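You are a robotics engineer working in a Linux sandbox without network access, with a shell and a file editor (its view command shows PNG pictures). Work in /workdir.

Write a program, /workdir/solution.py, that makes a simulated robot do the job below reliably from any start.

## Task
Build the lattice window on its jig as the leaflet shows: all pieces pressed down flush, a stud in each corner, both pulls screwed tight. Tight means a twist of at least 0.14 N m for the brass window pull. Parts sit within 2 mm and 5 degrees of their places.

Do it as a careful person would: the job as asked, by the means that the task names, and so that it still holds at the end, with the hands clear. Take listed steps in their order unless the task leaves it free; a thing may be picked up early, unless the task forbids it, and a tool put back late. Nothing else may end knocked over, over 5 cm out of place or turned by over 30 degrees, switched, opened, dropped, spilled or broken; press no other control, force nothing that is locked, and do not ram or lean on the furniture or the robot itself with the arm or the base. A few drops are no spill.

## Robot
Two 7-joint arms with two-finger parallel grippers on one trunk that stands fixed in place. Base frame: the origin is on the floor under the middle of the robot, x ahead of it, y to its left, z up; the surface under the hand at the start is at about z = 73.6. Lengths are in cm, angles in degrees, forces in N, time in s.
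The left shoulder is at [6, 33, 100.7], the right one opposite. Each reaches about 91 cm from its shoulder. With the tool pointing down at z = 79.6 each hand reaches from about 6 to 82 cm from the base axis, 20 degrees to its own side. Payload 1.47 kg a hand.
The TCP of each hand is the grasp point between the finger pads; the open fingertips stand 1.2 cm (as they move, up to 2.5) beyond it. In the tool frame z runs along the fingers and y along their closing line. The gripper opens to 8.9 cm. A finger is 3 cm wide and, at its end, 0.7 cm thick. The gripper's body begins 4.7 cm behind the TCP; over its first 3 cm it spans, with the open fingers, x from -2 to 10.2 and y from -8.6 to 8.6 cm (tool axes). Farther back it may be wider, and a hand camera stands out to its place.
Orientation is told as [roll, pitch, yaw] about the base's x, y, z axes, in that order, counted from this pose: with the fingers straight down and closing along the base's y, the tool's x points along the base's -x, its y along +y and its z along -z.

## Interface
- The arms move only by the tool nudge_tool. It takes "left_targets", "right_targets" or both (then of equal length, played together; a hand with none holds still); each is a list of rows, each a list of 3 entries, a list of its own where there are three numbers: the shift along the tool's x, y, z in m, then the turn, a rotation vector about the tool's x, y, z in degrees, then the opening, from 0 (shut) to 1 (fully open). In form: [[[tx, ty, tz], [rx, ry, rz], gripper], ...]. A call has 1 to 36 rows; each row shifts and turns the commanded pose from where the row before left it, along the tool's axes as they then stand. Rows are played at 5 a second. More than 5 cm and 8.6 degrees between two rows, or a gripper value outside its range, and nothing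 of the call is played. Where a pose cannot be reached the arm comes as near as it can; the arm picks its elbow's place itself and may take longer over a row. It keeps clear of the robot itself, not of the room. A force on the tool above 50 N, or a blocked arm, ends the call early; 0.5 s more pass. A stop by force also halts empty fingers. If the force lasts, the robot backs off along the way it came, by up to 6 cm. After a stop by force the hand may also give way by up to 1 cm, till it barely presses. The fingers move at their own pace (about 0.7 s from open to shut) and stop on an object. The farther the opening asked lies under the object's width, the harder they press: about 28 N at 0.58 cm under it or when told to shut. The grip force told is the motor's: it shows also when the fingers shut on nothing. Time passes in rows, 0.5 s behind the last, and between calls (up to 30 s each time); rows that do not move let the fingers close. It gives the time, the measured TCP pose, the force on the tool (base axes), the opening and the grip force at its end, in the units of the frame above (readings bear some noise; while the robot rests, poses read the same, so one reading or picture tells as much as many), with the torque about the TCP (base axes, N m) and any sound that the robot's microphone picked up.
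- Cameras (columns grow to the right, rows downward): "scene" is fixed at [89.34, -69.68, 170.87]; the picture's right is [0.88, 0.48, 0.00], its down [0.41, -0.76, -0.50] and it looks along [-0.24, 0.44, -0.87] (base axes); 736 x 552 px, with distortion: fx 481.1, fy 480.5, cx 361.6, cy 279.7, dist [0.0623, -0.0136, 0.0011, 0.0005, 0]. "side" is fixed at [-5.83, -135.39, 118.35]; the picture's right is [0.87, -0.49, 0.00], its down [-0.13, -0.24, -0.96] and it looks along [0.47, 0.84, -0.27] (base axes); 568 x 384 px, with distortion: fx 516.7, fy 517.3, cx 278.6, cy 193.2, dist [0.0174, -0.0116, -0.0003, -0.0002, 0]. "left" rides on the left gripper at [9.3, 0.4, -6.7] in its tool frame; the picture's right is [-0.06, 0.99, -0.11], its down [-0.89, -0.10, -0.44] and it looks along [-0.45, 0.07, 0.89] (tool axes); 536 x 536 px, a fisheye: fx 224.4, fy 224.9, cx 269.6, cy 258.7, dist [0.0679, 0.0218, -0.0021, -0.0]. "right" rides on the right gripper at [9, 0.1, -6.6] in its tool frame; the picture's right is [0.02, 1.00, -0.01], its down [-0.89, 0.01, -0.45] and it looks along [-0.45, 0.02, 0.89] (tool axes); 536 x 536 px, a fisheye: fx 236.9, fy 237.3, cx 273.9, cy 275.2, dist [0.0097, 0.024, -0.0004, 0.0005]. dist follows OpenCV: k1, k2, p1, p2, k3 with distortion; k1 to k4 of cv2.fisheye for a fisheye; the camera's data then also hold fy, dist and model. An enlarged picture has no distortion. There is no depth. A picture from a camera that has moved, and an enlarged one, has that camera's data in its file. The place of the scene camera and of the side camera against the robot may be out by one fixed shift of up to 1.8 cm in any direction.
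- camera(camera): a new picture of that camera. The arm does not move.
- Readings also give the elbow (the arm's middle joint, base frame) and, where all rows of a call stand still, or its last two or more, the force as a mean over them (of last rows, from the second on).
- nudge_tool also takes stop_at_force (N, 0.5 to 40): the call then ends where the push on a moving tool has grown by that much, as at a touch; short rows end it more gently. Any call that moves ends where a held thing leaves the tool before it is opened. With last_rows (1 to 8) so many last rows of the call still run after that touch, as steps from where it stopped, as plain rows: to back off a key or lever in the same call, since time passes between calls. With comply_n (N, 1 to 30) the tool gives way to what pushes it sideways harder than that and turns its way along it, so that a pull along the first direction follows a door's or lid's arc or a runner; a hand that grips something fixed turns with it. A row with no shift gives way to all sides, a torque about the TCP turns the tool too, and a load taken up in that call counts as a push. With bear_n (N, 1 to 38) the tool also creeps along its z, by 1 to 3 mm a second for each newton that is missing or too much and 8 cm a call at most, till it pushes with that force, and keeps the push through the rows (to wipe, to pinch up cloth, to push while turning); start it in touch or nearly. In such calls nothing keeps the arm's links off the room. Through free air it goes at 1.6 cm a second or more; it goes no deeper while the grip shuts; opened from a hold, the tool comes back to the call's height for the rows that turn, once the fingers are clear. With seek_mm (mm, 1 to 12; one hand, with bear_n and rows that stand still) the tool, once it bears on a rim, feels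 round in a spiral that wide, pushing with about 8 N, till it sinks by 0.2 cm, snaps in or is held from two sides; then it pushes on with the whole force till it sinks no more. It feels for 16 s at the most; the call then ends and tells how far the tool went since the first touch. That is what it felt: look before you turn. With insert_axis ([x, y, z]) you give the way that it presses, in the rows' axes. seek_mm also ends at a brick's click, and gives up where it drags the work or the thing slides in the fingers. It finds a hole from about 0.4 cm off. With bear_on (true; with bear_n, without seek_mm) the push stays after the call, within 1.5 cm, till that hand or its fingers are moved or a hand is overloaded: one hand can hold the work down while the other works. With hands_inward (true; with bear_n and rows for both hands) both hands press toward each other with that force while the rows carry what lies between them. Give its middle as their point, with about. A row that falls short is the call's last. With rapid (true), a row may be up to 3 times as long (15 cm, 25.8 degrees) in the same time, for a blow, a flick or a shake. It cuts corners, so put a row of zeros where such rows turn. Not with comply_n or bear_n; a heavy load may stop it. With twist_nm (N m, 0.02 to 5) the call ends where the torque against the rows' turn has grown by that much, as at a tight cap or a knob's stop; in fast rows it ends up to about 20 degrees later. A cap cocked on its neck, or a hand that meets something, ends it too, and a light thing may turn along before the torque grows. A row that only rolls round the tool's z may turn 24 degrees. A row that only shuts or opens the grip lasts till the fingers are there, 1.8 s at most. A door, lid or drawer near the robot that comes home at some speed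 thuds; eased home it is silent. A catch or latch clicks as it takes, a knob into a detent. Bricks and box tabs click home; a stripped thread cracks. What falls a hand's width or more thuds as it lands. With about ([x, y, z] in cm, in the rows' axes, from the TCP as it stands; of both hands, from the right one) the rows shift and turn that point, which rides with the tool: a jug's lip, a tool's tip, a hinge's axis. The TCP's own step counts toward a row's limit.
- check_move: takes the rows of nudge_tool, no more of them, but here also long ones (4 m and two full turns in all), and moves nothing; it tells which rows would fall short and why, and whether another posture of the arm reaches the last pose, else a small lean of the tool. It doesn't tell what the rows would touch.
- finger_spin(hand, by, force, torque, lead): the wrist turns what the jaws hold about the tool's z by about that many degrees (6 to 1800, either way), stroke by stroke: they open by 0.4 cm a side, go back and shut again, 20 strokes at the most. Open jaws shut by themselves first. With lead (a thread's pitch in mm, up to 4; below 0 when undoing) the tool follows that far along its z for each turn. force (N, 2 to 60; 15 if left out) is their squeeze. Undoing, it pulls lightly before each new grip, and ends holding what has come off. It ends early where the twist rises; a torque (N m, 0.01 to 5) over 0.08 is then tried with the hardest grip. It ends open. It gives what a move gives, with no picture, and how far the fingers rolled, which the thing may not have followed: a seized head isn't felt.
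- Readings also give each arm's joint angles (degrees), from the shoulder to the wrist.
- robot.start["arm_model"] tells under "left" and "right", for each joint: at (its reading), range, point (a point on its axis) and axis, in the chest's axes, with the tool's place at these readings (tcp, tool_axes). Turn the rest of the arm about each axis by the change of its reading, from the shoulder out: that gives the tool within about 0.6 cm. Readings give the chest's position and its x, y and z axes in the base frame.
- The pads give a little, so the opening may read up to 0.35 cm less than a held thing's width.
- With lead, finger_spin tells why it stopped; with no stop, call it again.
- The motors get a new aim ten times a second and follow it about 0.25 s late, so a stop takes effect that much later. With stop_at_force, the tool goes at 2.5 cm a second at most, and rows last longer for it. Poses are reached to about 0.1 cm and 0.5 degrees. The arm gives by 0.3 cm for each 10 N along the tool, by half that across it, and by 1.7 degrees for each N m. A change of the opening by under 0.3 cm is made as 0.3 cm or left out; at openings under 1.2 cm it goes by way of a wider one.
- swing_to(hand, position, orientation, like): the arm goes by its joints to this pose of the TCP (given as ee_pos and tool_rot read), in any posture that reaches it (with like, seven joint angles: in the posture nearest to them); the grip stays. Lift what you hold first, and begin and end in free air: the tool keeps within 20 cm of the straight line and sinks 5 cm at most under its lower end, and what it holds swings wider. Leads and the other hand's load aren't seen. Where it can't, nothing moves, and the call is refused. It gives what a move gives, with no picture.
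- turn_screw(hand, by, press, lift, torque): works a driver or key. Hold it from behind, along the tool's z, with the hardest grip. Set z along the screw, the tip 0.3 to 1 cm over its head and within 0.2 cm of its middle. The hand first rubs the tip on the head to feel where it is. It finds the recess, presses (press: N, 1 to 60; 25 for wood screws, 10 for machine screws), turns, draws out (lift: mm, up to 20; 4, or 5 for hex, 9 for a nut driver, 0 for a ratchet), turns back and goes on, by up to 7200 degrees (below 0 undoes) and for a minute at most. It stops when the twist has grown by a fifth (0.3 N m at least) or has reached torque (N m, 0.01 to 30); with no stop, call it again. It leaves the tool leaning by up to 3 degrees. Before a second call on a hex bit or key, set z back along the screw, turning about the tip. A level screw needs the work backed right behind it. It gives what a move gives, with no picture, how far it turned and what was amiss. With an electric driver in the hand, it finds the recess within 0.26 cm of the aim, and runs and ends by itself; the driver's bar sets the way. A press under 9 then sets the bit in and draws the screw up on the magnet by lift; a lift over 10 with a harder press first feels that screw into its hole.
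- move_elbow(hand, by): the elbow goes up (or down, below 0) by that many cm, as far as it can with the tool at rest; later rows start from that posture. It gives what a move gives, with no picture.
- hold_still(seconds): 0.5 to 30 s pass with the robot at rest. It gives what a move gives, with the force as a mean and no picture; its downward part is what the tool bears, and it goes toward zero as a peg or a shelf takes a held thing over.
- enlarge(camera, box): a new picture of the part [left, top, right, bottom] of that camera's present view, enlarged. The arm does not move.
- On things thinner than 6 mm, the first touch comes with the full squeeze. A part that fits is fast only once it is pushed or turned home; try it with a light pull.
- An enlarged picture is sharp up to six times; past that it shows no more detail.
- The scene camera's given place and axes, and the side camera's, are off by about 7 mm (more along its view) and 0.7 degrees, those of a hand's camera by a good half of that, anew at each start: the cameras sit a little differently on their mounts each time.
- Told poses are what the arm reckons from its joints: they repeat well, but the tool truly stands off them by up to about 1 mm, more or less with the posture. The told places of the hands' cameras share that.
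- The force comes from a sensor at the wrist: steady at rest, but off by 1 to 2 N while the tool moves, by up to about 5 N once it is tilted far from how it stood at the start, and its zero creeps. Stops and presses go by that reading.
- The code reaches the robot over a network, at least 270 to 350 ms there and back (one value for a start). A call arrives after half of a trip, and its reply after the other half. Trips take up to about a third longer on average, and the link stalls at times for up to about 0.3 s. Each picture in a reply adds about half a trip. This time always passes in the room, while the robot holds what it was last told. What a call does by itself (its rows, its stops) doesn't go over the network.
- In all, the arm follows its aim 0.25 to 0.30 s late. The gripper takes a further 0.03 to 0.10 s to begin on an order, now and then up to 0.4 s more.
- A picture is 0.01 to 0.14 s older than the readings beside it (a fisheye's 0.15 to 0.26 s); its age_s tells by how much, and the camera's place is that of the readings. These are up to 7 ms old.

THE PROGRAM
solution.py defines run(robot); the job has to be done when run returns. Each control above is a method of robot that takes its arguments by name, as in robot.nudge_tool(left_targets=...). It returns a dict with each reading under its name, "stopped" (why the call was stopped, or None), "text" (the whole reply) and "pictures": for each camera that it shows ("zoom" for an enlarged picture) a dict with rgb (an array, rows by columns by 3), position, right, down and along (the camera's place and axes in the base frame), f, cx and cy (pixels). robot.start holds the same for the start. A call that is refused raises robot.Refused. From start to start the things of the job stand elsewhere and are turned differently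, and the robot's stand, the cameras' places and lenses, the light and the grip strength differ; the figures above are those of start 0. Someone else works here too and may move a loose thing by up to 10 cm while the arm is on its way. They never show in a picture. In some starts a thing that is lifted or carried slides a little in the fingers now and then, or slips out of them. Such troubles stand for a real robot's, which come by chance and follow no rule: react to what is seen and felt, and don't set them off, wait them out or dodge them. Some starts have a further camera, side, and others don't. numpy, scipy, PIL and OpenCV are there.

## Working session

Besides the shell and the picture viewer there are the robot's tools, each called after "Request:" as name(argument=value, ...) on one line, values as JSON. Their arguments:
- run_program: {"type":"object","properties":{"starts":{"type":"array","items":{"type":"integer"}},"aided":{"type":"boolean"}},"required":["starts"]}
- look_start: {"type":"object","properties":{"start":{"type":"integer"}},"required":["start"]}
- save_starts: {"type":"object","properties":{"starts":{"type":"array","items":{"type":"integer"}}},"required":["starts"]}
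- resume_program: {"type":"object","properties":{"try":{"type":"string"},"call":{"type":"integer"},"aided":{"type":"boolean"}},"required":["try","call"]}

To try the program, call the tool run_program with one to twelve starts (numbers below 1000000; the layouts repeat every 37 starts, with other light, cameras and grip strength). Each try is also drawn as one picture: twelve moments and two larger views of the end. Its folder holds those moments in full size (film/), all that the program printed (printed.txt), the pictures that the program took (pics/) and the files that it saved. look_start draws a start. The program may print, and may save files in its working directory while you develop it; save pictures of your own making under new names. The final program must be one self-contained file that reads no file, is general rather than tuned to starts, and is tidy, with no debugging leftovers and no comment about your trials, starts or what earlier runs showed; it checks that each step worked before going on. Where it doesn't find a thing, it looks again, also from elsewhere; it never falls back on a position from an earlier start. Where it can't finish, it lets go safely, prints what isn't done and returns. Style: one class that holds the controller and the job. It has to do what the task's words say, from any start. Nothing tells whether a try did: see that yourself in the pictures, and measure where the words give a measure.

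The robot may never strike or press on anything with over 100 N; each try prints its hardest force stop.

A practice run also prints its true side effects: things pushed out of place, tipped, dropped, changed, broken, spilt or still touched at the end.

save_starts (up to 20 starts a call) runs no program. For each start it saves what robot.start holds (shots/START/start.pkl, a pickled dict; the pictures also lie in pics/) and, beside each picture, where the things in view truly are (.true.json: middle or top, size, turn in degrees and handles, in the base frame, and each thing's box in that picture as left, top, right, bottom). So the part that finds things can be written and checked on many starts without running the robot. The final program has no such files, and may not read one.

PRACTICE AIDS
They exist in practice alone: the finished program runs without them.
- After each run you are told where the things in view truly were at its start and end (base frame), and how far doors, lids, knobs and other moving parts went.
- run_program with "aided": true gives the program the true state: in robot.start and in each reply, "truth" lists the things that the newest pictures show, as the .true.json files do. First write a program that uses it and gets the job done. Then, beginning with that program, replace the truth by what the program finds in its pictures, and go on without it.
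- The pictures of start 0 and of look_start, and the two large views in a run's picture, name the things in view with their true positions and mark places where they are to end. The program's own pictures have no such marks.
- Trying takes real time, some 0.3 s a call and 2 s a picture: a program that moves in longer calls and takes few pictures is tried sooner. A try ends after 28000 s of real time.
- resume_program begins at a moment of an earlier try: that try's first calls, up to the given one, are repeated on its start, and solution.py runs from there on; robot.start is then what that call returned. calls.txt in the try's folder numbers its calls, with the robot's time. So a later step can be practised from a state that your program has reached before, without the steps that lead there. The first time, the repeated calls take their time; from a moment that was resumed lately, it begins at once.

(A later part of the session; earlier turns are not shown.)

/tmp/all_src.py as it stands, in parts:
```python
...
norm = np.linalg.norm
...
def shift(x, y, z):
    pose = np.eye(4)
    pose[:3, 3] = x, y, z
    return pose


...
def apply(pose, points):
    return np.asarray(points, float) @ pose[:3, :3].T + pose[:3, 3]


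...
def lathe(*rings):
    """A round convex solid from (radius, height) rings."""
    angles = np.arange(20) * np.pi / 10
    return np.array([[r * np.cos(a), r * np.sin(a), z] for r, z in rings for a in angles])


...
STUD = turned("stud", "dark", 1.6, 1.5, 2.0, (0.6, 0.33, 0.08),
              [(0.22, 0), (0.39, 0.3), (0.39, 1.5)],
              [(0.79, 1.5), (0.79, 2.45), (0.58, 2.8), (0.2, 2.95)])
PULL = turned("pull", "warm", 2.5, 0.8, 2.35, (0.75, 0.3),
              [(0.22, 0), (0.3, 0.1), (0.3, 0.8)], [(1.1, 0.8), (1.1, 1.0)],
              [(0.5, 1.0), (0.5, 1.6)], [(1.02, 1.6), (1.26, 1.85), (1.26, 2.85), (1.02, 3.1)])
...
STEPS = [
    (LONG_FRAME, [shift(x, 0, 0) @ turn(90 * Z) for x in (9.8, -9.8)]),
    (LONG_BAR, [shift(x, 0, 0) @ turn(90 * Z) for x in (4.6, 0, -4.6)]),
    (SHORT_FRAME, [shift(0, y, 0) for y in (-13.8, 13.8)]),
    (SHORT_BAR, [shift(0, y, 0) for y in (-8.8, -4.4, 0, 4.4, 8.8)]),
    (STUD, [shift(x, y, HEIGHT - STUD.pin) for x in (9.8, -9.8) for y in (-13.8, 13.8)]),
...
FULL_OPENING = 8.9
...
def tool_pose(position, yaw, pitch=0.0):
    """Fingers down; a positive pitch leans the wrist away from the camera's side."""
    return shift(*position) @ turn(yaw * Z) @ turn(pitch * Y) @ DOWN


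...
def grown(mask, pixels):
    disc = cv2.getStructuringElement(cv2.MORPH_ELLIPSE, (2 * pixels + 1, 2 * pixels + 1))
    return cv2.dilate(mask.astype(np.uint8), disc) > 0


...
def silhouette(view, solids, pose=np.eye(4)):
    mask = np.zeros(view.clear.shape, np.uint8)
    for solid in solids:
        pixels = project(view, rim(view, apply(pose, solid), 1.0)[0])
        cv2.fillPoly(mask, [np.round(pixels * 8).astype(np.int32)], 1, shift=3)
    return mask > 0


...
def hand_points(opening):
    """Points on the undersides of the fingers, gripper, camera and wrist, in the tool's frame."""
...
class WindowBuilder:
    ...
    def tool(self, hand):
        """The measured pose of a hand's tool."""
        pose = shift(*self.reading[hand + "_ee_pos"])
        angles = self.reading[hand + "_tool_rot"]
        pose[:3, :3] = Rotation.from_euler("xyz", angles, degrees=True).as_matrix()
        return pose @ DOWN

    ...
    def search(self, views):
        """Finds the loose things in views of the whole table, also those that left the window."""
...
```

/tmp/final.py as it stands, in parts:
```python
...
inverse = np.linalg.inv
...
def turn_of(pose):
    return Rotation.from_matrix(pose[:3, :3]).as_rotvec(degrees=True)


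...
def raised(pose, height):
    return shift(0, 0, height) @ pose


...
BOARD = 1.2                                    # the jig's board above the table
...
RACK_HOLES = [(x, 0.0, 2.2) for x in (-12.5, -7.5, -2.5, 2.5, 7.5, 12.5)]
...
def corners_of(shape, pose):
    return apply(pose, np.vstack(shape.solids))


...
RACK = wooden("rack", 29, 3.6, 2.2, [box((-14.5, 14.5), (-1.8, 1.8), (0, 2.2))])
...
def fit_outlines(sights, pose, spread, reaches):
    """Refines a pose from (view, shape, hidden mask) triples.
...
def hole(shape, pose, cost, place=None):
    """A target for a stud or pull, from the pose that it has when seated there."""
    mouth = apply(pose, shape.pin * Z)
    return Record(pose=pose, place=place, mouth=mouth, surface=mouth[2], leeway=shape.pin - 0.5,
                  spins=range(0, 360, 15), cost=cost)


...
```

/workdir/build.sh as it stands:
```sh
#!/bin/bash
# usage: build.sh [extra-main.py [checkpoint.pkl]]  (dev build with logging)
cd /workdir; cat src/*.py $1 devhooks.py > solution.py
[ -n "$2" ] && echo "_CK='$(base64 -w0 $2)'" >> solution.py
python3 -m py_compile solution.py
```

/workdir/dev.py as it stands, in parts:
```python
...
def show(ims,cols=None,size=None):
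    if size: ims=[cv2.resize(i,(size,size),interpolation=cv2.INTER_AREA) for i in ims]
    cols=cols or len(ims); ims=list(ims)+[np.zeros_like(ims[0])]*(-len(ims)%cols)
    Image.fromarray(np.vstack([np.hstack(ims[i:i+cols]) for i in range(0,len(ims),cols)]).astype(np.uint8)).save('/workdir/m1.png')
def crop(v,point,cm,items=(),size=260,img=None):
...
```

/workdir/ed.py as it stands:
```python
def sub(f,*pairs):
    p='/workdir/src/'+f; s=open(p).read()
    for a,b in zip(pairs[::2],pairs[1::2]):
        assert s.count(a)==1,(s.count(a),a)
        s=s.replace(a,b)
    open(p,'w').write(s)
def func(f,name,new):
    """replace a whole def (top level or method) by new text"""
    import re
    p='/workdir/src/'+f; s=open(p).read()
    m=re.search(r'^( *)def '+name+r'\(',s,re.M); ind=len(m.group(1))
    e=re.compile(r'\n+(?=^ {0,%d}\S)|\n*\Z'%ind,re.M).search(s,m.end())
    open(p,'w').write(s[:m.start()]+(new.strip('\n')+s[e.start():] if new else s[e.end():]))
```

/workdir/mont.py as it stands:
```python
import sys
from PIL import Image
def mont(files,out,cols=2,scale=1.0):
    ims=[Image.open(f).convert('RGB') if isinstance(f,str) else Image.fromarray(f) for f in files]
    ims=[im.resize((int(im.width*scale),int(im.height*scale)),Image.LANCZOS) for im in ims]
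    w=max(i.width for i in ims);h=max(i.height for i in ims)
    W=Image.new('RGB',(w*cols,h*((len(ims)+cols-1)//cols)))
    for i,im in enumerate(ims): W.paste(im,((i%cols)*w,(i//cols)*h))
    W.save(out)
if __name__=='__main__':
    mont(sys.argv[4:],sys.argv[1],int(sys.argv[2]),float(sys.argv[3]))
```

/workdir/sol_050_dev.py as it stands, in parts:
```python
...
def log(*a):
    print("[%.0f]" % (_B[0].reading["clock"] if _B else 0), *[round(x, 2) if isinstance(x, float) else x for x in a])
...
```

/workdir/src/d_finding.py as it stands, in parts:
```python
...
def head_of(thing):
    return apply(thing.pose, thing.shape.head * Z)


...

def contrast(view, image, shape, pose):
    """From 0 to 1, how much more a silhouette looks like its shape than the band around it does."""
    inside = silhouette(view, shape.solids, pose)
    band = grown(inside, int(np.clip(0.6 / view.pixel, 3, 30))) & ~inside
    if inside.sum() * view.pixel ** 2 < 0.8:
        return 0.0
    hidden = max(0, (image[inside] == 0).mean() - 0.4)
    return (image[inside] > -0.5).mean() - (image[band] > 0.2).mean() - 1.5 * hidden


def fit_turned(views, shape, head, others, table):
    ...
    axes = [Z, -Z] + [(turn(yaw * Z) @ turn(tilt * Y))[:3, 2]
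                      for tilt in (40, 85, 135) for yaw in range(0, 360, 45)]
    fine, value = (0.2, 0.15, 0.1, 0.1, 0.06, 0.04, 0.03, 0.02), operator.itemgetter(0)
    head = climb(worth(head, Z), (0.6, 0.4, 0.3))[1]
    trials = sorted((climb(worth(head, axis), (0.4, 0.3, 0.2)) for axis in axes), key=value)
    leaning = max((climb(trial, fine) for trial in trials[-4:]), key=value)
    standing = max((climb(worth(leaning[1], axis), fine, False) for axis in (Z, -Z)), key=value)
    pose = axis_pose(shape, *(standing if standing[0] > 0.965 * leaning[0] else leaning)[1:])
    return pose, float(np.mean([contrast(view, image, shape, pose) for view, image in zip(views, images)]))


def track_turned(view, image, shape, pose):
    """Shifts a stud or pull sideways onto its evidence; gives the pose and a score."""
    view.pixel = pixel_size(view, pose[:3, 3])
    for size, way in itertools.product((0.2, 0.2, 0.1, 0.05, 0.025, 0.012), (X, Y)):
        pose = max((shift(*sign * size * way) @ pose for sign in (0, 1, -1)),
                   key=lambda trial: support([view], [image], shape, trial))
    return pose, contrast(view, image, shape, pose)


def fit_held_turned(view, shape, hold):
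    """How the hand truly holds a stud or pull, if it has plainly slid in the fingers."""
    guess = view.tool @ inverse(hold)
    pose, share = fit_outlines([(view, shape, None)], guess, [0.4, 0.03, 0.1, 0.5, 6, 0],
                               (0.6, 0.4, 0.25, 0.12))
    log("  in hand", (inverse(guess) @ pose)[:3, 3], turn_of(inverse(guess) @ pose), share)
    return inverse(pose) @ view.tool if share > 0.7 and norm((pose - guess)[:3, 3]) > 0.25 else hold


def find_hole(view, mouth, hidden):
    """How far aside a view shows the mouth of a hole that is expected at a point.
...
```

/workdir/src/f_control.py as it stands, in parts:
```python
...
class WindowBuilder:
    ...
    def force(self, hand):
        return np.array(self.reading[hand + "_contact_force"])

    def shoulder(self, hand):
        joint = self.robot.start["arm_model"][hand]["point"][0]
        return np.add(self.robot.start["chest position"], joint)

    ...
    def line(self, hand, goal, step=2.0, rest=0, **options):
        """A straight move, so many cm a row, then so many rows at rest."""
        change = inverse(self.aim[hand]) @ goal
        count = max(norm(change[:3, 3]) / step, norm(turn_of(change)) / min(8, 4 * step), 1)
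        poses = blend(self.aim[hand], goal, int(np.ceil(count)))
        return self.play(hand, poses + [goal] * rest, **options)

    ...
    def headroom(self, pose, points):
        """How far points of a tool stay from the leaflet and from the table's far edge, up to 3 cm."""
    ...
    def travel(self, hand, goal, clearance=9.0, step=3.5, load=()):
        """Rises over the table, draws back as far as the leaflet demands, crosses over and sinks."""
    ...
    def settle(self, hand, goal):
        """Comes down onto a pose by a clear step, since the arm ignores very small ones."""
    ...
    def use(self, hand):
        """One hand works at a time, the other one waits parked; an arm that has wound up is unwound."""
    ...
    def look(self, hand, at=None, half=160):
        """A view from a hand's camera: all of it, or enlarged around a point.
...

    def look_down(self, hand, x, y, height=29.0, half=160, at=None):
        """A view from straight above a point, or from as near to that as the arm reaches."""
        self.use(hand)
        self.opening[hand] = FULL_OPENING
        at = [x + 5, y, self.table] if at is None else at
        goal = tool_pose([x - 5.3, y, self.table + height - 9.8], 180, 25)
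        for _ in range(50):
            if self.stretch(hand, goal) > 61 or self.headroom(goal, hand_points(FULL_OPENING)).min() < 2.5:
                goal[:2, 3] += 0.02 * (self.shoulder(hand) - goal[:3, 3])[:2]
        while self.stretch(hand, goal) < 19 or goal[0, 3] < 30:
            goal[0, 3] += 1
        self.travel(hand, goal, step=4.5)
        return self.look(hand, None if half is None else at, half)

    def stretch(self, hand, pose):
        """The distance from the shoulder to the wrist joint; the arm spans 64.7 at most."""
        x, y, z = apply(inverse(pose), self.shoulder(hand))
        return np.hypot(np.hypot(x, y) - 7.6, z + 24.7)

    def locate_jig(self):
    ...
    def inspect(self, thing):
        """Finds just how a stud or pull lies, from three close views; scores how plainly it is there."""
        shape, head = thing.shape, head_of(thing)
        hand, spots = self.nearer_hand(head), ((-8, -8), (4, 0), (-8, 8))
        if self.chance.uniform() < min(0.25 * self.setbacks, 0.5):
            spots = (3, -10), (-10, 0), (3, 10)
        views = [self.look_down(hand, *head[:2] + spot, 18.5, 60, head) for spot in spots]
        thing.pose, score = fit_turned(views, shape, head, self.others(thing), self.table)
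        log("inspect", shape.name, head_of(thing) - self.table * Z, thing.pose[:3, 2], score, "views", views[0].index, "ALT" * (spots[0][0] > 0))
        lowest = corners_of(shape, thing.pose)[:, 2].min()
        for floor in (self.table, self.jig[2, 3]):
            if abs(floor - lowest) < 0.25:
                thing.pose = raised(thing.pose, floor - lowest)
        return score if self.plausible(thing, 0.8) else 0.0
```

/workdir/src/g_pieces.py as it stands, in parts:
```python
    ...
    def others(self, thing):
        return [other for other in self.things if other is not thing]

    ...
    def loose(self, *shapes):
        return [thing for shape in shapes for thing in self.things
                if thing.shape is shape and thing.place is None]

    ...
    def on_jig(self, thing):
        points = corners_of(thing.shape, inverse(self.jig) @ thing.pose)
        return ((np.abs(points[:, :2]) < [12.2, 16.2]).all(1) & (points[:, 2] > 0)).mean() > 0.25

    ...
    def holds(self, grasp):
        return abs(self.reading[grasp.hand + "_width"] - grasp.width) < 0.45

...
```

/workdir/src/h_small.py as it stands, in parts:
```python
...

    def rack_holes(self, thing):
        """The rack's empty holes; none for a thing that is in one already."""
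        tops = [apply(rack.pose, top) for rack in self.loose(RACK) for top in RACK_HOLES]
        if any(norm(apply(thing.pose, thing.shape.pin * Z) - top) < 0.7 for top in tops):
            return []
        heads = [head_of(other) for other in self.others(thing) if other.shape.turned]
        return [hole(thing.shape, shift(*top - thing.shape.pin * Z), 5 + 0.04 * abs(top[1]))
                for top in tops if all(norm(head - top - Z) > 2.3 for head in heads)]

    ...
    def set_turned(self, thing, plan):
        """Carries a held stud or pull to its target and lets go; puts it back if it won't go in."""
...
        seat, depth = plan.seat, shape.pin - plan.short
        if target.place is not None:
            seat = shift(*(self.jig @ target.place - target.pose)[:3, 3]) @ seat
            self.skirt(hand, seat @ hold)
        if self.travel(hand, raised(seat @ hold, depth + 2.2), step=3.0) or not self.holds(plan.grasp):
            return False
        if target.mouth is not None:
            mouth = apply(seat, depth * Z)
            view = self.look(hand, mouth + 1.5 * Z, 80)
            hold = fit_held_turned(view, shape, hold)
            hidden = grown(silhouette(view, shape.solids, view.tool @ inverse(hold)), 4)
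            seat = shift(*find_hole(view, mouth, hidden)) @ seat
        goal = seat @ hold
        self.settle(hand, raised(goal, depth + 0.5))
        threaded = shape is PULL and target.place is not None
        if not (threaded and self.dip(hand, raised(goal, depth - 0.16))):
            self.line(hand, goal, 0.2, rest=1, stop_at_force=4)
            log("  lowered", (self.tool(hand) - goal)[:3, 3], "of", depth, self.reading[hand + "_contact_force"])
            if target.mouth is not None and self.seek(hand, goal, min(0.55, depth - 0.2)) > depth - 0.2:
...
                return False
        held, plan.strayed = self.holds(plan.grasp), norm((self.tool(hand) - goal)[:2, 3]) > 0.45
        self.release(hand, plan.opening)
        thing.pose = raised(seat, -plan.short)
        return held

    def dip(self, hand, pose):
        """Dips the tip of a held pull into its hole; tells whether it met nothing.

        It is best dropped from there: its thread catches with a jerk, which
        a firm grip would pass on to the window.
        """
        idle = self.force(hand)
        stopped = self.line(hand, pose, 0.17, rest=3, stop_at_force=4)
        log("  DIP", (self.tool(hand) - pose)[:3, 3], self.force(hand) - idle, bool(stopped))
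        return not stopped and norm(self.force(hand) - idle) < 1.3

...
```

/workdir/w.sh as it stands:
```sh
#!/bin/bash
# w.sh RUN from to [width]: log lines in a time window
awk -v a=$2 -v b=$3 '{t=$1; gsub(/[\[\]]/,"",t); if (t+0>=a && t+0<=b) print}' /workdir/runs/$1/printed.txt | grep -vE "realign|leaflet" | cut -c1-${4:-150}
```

View /workdir/m1.png

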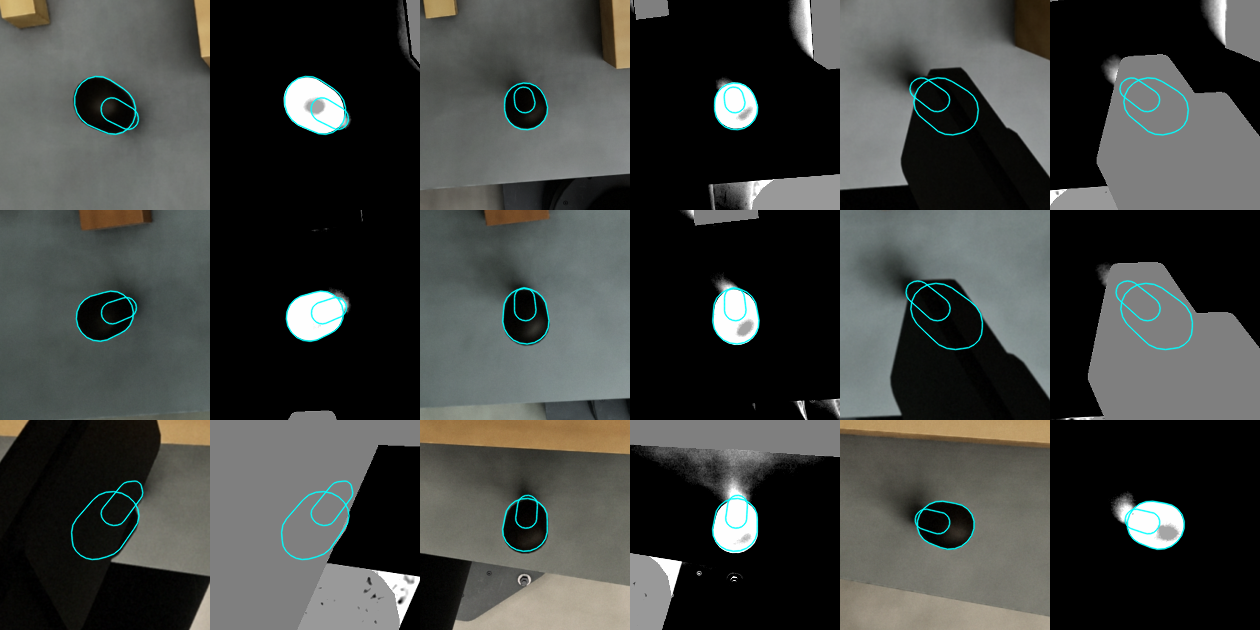

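```bash
cd /workdir && cat > /tmp/e.py <<'EOF'
from ed import *
func('d_finding.py','contrast','''def contrast(views, images, shape, pose):
    """From 0 to 1, how much more a silhouette looks like its shape than the band around it does.

    Each view counts by how much of the silhouette it shows.
    """
    total = weight = 0.0
    for view, image in zip(views, images):
        inside = silhouette(view, shape.solids, pose)
        band = grown(inside, int(np.clip(0.6 / view.pixel, 3, 30))) & ~inside
        if inside.sum() * view.pixel ** 2 > 0.8:
            shown = (image[inside] != 0).mean()
            total += shown * ((image[inside] > -0.5).mean() - (image[band] > 0.2).mean())
            weight += shown
    return float(total / max(weight, 0.58 * len(views)))
''')
sub('d_finding.py','''float(np.mean([contrast(view, image, shape, pose) for view, image in zip(views, images)]))''','contrast(views, images, shape, pose)',
'return pose, contrast(view, image, shape, pose)','return pose, contrast([view], [image], shape, pose)')
func('f_control.py','look_down','''    def look_down(self, hand, x, y, height=29.0, half=160, at=None):
        """A view from straight above a point, or from as near to that as the arm reaches."""
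        def cramped(pose):
            return self.stretch(hand, pose) < 19 or apply(pose, -7 * Z)[0] < 27

        self.use(hand)
        self.opening[hand] = FULL_OPENING
        at = [x + 5, y, self.table] if at is None else at
        goals = [tool_pose([x, y, self.table + height], 180, pitch) @ shift(-9, 0, 6.6)
                 for pitch in (25, 12, 0)]
        goal = next((goal for goal in goals if not cramped(goal)), goals[-1])
        for _ in range(50):
            if self.stretch(hand, goal) > 61 or self.headroom(goal, hand_points(FULL_OPENING)).min() < 2.5:
                goal[:2, 3] += 0.02 * (self.shoulder(hand) - goal[:3, 3])[:2]
        while cramped(goal):
            goal[0, 3] += 1
        self.travel(hand, goal, step=4.5)
        return self.look(hand, None if half is None else at, half)
''')
EOF
PYTHONPATH=/workdir python3 /tmp/e.py; ./w.sh 050_start60 995 1018; ./w.sh 050_start60 1170 1250;  ./w.sh 050_start79 1700 1880; ./w.sh 050_start22 1235 1400 | grep -v seen
```

```text
[1002]   seen [-0.45  0.3   0.  ] [0. 0. 0.] 0.44 True
[1011]   seen [-0.17  0.46  0.  ] [0. 0. 0.] 0.35 True
[1017]   closed  2.81 [ 0.02  0.03 -0.05]
[1179]   seen [-0.21  0.05  0.  ] [-0. -0. -0.] 0.91 True
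[1192]   closed  1.56 [ 0.01 -0.01  0.01]
[1202]   in hand [ 0.41  0.01 -0.11] [-0.22  3.5   0.  ] 1.0
[1202]   hole [-0.04 -0.06  0.08] 1.0 view 124
[1207]   lowered [ 0.04 -0.05  0.55] of 0.56 [0.6, -0.8, 1.2]
[1215]   SOUGHT [ 0.04 -0.05  0.55] [ 0.57 -0.16 -0.15]  it sank a [-0.1  0.4  0.3]
[1236] inspect stud [74.57  8.53  3.4 ] [0. 0. 1.] 0.88 views 125 
[1240] LODGED stud 0.02 -0.04 -0.3
[1247]   press left [ 9.8  13.8   3.25] pitch 10.0 proud -0.11 [-0.8, -0.2, 0.2] None
[1702]   press left [ 0.  13.8  4.1] pitch 0.0 proud 0.03 [-0.8, 0.4, 1.0] None
[1708] move pull 0.03 from [39.58 -4.57 78.4 ] [0. 0. 1.] to [ 55.58 -27.98  76.94] [0. 0. 1.] 0 4.2
[1708] take pull right [0.  0.  1.6] 0 4.2
[1733]   closed  2.52 [ 0.05 -0.03 -0.02]
[1740]   in hand [0.08 0.01 0.02] [-0.1   2.11  0.  ] 0.31
[1740]   hole [-0.   -0.07  0.02] 1.0 view 226
[1748]   DIP [ 0.07  0.04 -0.  ] [ 0.2 -0.2 -0.1] False
[1752] screw right 0.0 180
[1757] SETBACK 1
[1806] inspect pull [ 53.18 -28.07   4.37] [-0.99  0.12  0.03] 0.86 views 237 ALT
[1806] survey missing [] views 227
[1806] move pull 3.85 from [ 53.18 -28.07  79.11] [-0.99  0.12  0.03] to [ 55.75 -28.    77.26] [0. 0. 1.] 0.21 4.2
[1806] take pull left [ 0.53 -0.    1.82] 43 4.2
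[1823]   seen [-0.31  0.12  0.  ] [ 0. -0.  0.] 0.95 True
[1827]   seen [0.11 0.01 0.  ] [ 0. -0.  0.] 0.82 True
[1831]   closed  2.48 [ 0.09  0.18 -0.  ]
[1838]   in hand [-0.13 -0.   -0.01] [ 0.04 -1.57  0.  ] 0.09
[1838]   hole [0. 0. 0.] 0.0 view 242
[1844]   DIP [0.06 0.05 0.03] [-0.7  0.4  2.3] False
[1846]   lowered [0.07 0.06 0.45] of 0.59 [-0.9, 0.5, 1.1]
[1867]   SOUGHT [0.07 0.06 0.45] [0.04 0.05 0.31]  [ 0.5 -0.2  0.2]
[1870] screw right 0.0 180
[1235]   SOUGHT [0.03 0.07 0.81] [ 0.53 -0.33  0.75]  [0.1 0.7 2.1]
[1254]   SOUGHT [ 0.53 -0.33  0.75] [ 0.99 -0.63  0.69]  [0.8 0.6 1.5]
[1274]   SOUGHT [ 0.99 -0.63  0.69] [ 1.32 -1.01  0.58]  [ 0.3  0.8 -0.1]
[1286] inspect pull [ 61.2 -10.2   1.6] [ 0.46 -0.83 -0.33] 0.44 views 121 
[1286] SETBACK 1
[1336] inspect pull [ 62.15 -17.83   1.25] [0.12 0.99 0.02] 0.94 views 134 
[1336] survey missing [] views 124
[1336] move pull 0.03 from [ 58.75 -45.01  77.14] [0. 0. 1.] to [ 61.3  -13.04  76.94] [0. 0. 1.] 0 4.2
[1336] take pull right [0.  0.  1.6] 0 4.2
[1354]   closed  2.67 [ 0.02 -0.02  0.05]
[1360]   in hand [-0.03  0.02  0.01] [-0.19 -0.22 -0.  ] 0.53
[1360]   hole [ 0.01 -0.09  0.02] 1.0 view 139
[1366]   DIP [-0.02  0.03 -0.  ] [ 0.2  0.1 -0.1] False
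[1370] screw right 0.0 180
```

```bash
cd /workdir && ./w.sh 050_start22 1160 1236; cat > t18.py <<'EOF'
from dev import *
ims=[]
for run,t in [('050_start60',1202),('050_start79',1740),('050_start79',1838),('050_start22',1205)]:
    v,=at(run,t); J=v.meta['jig']; print(v.meta['clock'],v.tool[:3,3]-J[2,3]*Z,v.tool[:3,2])
    mouths=[apply(J@p,s.pin*Z) for s,ps in STEPS if s.turned for p in ps]
    tip=apply(v.tool,2*Z); k=int(np.argmin([norm((m-tip)[:2]) for m in mouths])); m=mouths[k]
    S=STUD if k<4 else PULL
    ims.append(crop(v,m+2*Z,4.5,[([lathe((0.4,0))],shift(*m)),(S.solids,shift(*m+2.2*Z))],size=340))
show(ims,4)
EOF
python3 t18.py
```

```text
[1165]   lowered [-0.08  0.04  0.01] of 1.06 [-0.7, 0.2, 0.0]
[1174]   press left [ 9.8  13.8   3.25] pitch 0.0 proud -0.12 [-1.0, 0.4, 1.0] None
[1178] move pull 0.02 from [ 40.74 -32.53  77.14] [0. 0. 1.] to [ 61.38 -12.99  76.99] [0. 0. 1.] 0 4.2
[1178] take pull right [0.  0.  1.6] 0 4.2
[1200]   closed  2.17 [ 0.06 -0.02 -0.04]
[1205]   in hand [-0.12  0.   -0.04] [-0.05 -3.44  0.  ] 0.41
[1205]   hole [ 0.05 -0.07  0.01] 1.0 view 120
[1213]   DIP [0.   0.06 0.17] [-1.  -0.4  3.4] False
[1215]   lowered [0.03 0.07 0.81] of 0.8 [0.1, -1.1, 0.9]
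[1235]   SOUGHT [0.03 0.07 0.81] [ 0.53 -0.33  0.75]  [0.1 0.7 2.1]
1201.7 [72.31  8.76  7.61] [ 0.5  -0.01 -0.87]
1740.4 [ 55.81 -28.06   8.07] [-0.  0. -1.]
1838.5 [ 55.44 -26.75   7.55] [ 0.11 -0.7  -0.71]
1204.9 [ 61.31 -13.07   8.11] [ 0.  0. -1.]
```

View /workdir/m1.png

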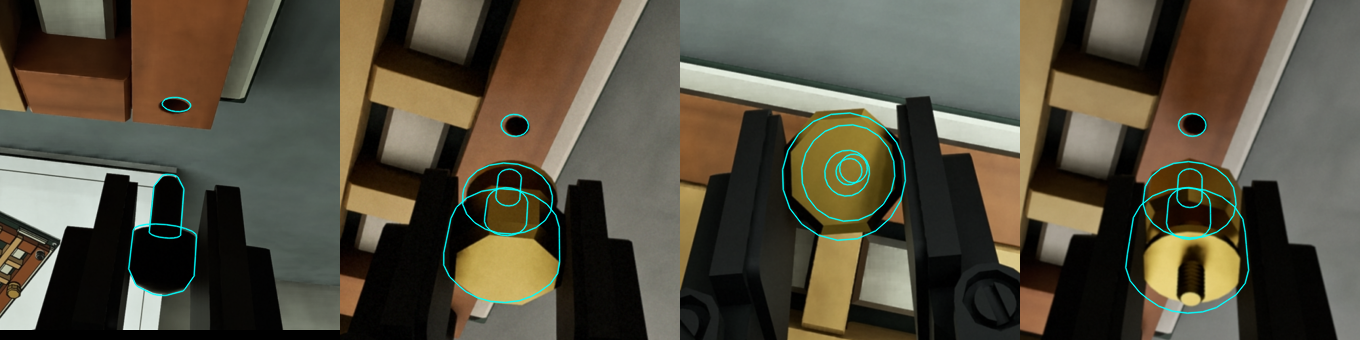

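```bash
cd /workdir && grep -h calibrated runs/050_start79/printed.txt | cut -c1-60; python3 - <<'EOF'
import glob,re,numpy as np,os
W={'stud':[],'pull':[]}
for run in sorted(glob.glob('runs/04[047]*')+glob.glob('runs/050*')):
    n=None; L=open(run+'/printed.txt').read().split('\n')
    for i,l in enumerate(L):
        m=re.search(r'\] take (\w+) .*\] (\d+) ',l)
        if m: n=m[1]; lean=m[2]
        if n in W:
            m=re.search(r'closed .*? ?(\d\.\d+) \[',l)
            if m: W[n].append(float(m[1]))
            m=re.search(r'in hand \[(.*?)\] \[(.*?)\] (\S+)',l)
            if m and np.linalg.norm(np.array(m[1].split(),float))>0.25 and float(m[3])>0.7:
                print(os.path.basename(run),n,lean,l[:70],'|',' '.join(x[8:62] for x in L[i+2:i+5] if re.search('lowered|SOUGHT|DIP',x))[:120])
for k,w in W.items(): w=sorted(w); print(k,len(w),w[:8],np.median(w),w[-10:])
EOF
```

```text
[41] calibrated right [ 57.07 -14.27  76.05] -5.51 [-0.03 -0
[70] calibrated left [ 56.96 -14.25  75.94] -5.73 [ 0.25  0.
044_start43 stud 63 [1171]   in hand [ 0.3  -0.05 -0.19] [-0.07  4.41  0.  ] 0.9 |  lowered [ 0.    0.11 -0.06] of 0.56 [-0.4, 0.0, -0.7]
044_start43 stud 62 [1280]   in hand [0.3  0.   0.03] [-0.12  4.09  0.  ] 0.98 |  lowered [0.03 0.07 0.04] of 0.56 [-0.3, 0.2, 1.0]
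044_start55 stud 0 [977]   in hand [ 0.26 -0.02 -0.05] [-0.08  1.35 -0.  ] 0.97 | lowered [-0.07 -0.06  0.78] of 1.23 [0.1, -0.1, 0.4] SOUGHT [-0.07 -0.06  0.78] [-0.16 -0.11 -0.21]  it san
044_start56 stud 0 [1026]   in hand [ 0.26 -0.01 -0.05] [-0.15  1.8   0.  ] 0.88 |  lowered [ 0.03 -0.04  0.99] of 1.23 [-0.8, 0.2, 0.2]  SOUGHT [ 0.03 -0.04  0.99] [-0.32  0.22 -0.35] it san
047_start74 stud 37 [1226]   in hand [ 0.29 -0.02 -0.09] [-0.07  0.8  -0.  ] 0.88 |  lowered [0.02 0.07 0.29] of 0.56 [-0.7, -0.9, 0.9]
047_start77 stud 0 [1134]   in hand [ 0.26 -0.03  0.02] [-0.    1.12  0.  ] 0.81 |  lowered [-0.03 -0.09  0.86] of 1.23 [1.1, -1.0, -0.4]  SOUGHT [-0.03 -0.09  0.86] [-0.03 -0.14 -0.12] it san
050_start26 stud 0 [1034]   in hand [-0.64 -0.   -0.05] [0.09 0.27 0.  ] 0.77 |  lowered [0.28 0.08 1.87] of 1.23 [0.2, 0.2, 0.1]  SOUGHT [0.28 0.08 1.87] [0.59 0.36 1.11]  it sank a [  SOUGHT [0.59 0
050_start60 stud 62 [1202]   in hand [ 0.41  0.01 -0.11] [-0.22  3.5   0.  ] 1.0 |  lowered [ 0.04 -0.05  0.55] of 0.56 [0.6, -0.8, 1.2]  SOUGHT [ 0.04 -0.05  0.55] [ 0.57 -0.16 -0.15]  it sa
stud 186 [1.55, 1.55, 1.55, 1.55, 1.55, 1.55, 1.55, 1.55] 1.6 [1.61, 1.61, 1.61, 1.61, 1.61, 1.61, 1.61, 2.39, 2.81, 4.31]
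pull 137 [2.17, 2.47, 2.47, 2.47, 2.47, 2.47, 2.47, 2.47] 2.58 [2.69, 2.69, 2.69, 2.69, 2.69, 2.69, 2.69, 2.7, 2.72, 3.07]
```

```bash
cd /workdir && cat runs/04[047]*/printed.txt runs/050*/printed.txt | grep "closed  " | awk '{print $3}' | sort -n | uniq -c | awk '{printf "%s:%s ", $2,$1}'; cat > /tmp/e.py <<'EOF'
from ed import *
func('d_finding.py','fit_held_turned','''def fit_held_turned(view, shape, hold):
    """How the hand truly holds a stud or pull, if it has plainly slid across the line of sight."""
    guess = view.tool @ inverse(hold)
    pose, share = fit_outlines([(view, shape, None)], guess, [0.3, 0.03, 0.1, 0.5, 6, 0],
                               (0.6, 0.4, 0.25, 0.12))
    sight = (guess - view.pose)[:3, 3]
    slid = norm(np.cross((pose - guess)[:3, 3], sight)) / norm(sight)
    log("  in hand", (inverse(guess) @ pose)[:3, 3], turn_of(inverse(guess) @ pose), share, "SLID" if share > 0.7 and slid > 0.25 else "")
    return inverse(pose) @ view.tool if share > 0.7 and slid > 0.25 else hold
''')
sub('g_pieces.py','''return abs(self.reading[grasp.hand + "_width"] - grasp.width) < 0.45''','''return -0.25 < self.reading[grasp.hand + "_width"] - grasp.width < 0.45''')
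sub('h_small.py','''            hold = fit_held_turned(view, shape, hold)
            hidden = grown(silhouette(view, shape.solids, view.tool @ inverse(hold)), 4)
            seat = shift(*find_hole(view, mouth, hidden)) @ seat
''','''            hidden = grown(silhouette(view, shape.solids, view.tool @ inverse(hold)), 4)
            seat = shift(*find_hole(view, mouth, hidden)) @ seat
            if target.place is not None:
                hold = raised(hold, self.touch_beside(hand, raised(seat @ hold, depth)))
                hold = fit_held_turned(view, shape, hold)
''','''        self.settle(hand, raised(goal, depth + 0.5))
''','''        self.settle(hand, raised(goal, depth + 0.5))
        if not self.holds(plan.grasp):
            return False
''','''    def dip(self, hand, pose):''','''    def touch_beside(self, hand, pose):
        """Sets the tip of a held part on the wood beside its hole; gives how much too early it touches."""
        pose = pose @ shift(0, 0.8, 0)
        self.line(hand, raised(pose, 1.0), 0.5, rest=2)
        touched = self.line(hand, raised(pose, -0.6), 0.12, stop_at_force=3)
        early = (self.tool(hand) - pose)[2, 3] if touched else 0.0
        log("  beside", early, bool(touched), self.force(hand))
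        self.line(hand, raised(self.aim[hand], 0.8), 0.4)
        return early

    def dip(self, hand, pose):''')
func('h_small.py','rack_holes','''    def rack_mouths(self):
        return [apply(rack.pose, top) for rack in self.loose(RACK) for top in RACK_HOLES]

    def in_rack(self, thing):
        return any(norm(apply(thing.pose, thing.shape.pin * Z) - top) < 0.7 for top in self.rack_mouths())

    def rack_holes(self, thing):
        """The rack's empty holes; none for a thing that is in one already."""
        heads = [head_of(other) for other in self.others(thing) if other.shape.turned]
        return [hole(thing.shape, shift(*top - thing.shape.pin * Z), 5 + 0.04 * abs(top[1]))
                for top in self.rack_mouths()
                if not self.in_rack(thing) and all(norm(head - top - Z) > 2.3 for head in heads)]
''')
sub('f_control.py','''        lowest = corners_of(shape, thing.pose)[:, 2].min()
        for floor in (self.table, self.jig[2, 3]):
            if abs(floor - lowest) < 0.25:
                thing.pose = raised(thing.pose, floor - lowest)
''','''        floor = RACK.height - shape.pin if self.in_rack(thing) else BOARD * self.on_jig(thing)
        sunk = self.table + floor - corners_of(shape, thing.pose)[:, 2].min()
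        if abs(sunk) < 0.25:
            thing.pose = raised(thing.pose, sunk)
''')
EOF
PYTHONPATH=/workdir python3 /tmp/e.py; python3 final.py; echo; grep -h "inspect pull" runs/04[047]*/printed.txt runs/050*/printed.txt | grep -E "\[0. 0. 1.\]" | awk '{gsub(/[\[\]]/," "); print int($6*20+0.5)/20}' | sort -n | uniq -c | awk '{printf "%s:%s ", $2,$1}'; sed -n '/def set_turned/,/def touch_beside/p' src/h_small.py
```

```text
1.18:8 1.19:75 1.2:166 1.21:65 1.22:42 1.55:13 1.56:16 1.57:7 1.58:22 1.59:8 1.6:81 1.61:36 1.79:2 1.8:3 2.17:1 2.39:63 2.4:69 2.41:49 2.42:12 2.47:11 2.48:20 2.49:1 2.5:5 2.51:6 2.52:15 2.53:2 2.55:3 2.56:3 2.57:1 2.58:1 2.59:1 2.6:17 2.61:1 2.62:3 2.64:2 2.65:9 2.66:5 2.67:7 2.68:6 2.69:14 2.7:1 2.72:1 2.81:1 3.07:1 4.31:1 2013 lines; long: []
unused globals []
unknown self attrs set()

2.2:1 2.3:4 2.35:7 2.4:10 2.45:20 2.5:3 2.55:2 3.5:1 3.55:2 3.6:16 3.65:10 3.7:2 3.75:3 3.8:7 3.85:14 3.9:7 3.95:5 4:2     def set_turned(self, thing, plan):
        """Carries a held stud or pull to its target and lets go; puts it back if it won't go in."""
        hand, hold, shape, target = plan.grasp.hand, plan.grasp.hold, thing.shape, plan.target
        seat, depth = plan.seat, shape.pin - plan.short
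        if target.place is not None:
            seat = shift(*(self.jig @ target.place - target.pose)[:3, 3]) @ seat
            self.skirt(hand, seat @ hold)
        if self.travel(hand, raised(seat @ hold, depth + 2.2), step=3.0) or not self.holds(plan.grasp):
            return False
        if target.mouth is not None:
            mouth = apply(seat, depth * Z)
            view = self.look(hand, mouth + 1.5 * Z, 80)
            hidden = grown(silhouette(view, shape.solids, view.tool @ inverse(hold)), 4)
            seat = shift(*find_hole(view, mouth, hidden)) @ seat
            if target.place is not None:
                hold = raised(hold, self.touch_beside(hand, raised(seat @ hold, depth)))
                hold = fit_held_turned(view, shape, hold)
        goal = seat @ hold
        self.settle(hand, raised(goal, depth + 0.5))
        if not self.holds(plan.grasp):
            return False
        threaded = shape is PULL and target.place is not None
        if not (threaded and self.dip(hand, raised(goal, depth - 0.16))):
            self.line(hand, goal, 0.2, rest=1, stop_at_force=4)
            log("  lowered", (self.tool(hand) - goal)[:3, 3], "of", depth, self.reading[hand + "_contact_force"])
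            if target.mouth is not None and self.seek(hand, goal, min(0.55, depth - 0.2)) > depth - 0.2:
                self.put_back(hand, thing.pose @ plan.grasp.reach, plan.grasp.opening)
                return False
        held, plan.strayed = self.holds(plan.grasp), norm((self.tool(hand) - goal)[:2, 3]) > 0.45
        self.release(hand, plan.opening)
        thing.pose = raised(seat, -plan.short)
        return held

    def touch_beside(self, hand, pose):
```

```bash
cd /workdir && ./build.sh && python3 final.py && wc -l src/*.py solution.py && ls tries 2>/dev/null | tail -3; ls
```

```text
2013 lines; long: []
unused globals []
unknown self attrs set()
   102 src/a_geometry.py
   110 src/b_models.py
   183 src/c_vision.py
   399 src/d_finding.py
    87 src/e_room.py
   390 src/f_control.py
   403 src/g_pieces.py
   240 src/h_small.py
   142 src/i_job.py
  2086 solution.py
  4142 total
__pycache__
build.sh
cal0.pkl
cam.py
ck.pkl
ck_s13.pkl
dev.py
devhooks.py
e.py
ed.py
explib.py
final.py
jigpos.py
m1.png
meas.py
meas2.py
mkck.py
mont.py
pics
pr.sh
runs
shots
sm.sh
sol_026_dev.py
sol_040_dev.py
sol_044_dev.py
sol_047_dev.py
sol_050_dev.py
solution.py
src
start0
t1.py
t10.py
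t11.py
t12.py
t13.py
t14.py
t15.py
t16.py
t17.py
t18.py
t19.py
t2.py
t3.py
t4.py
t5.py
t6.py
t7.py
t8.py
t9.py
w.sh
x_drag.py
x_go.py
x_ins.py
x_main.py
x_roll.py
x_small.py
x_spin.py
x_survey.py
x_tw.py
```

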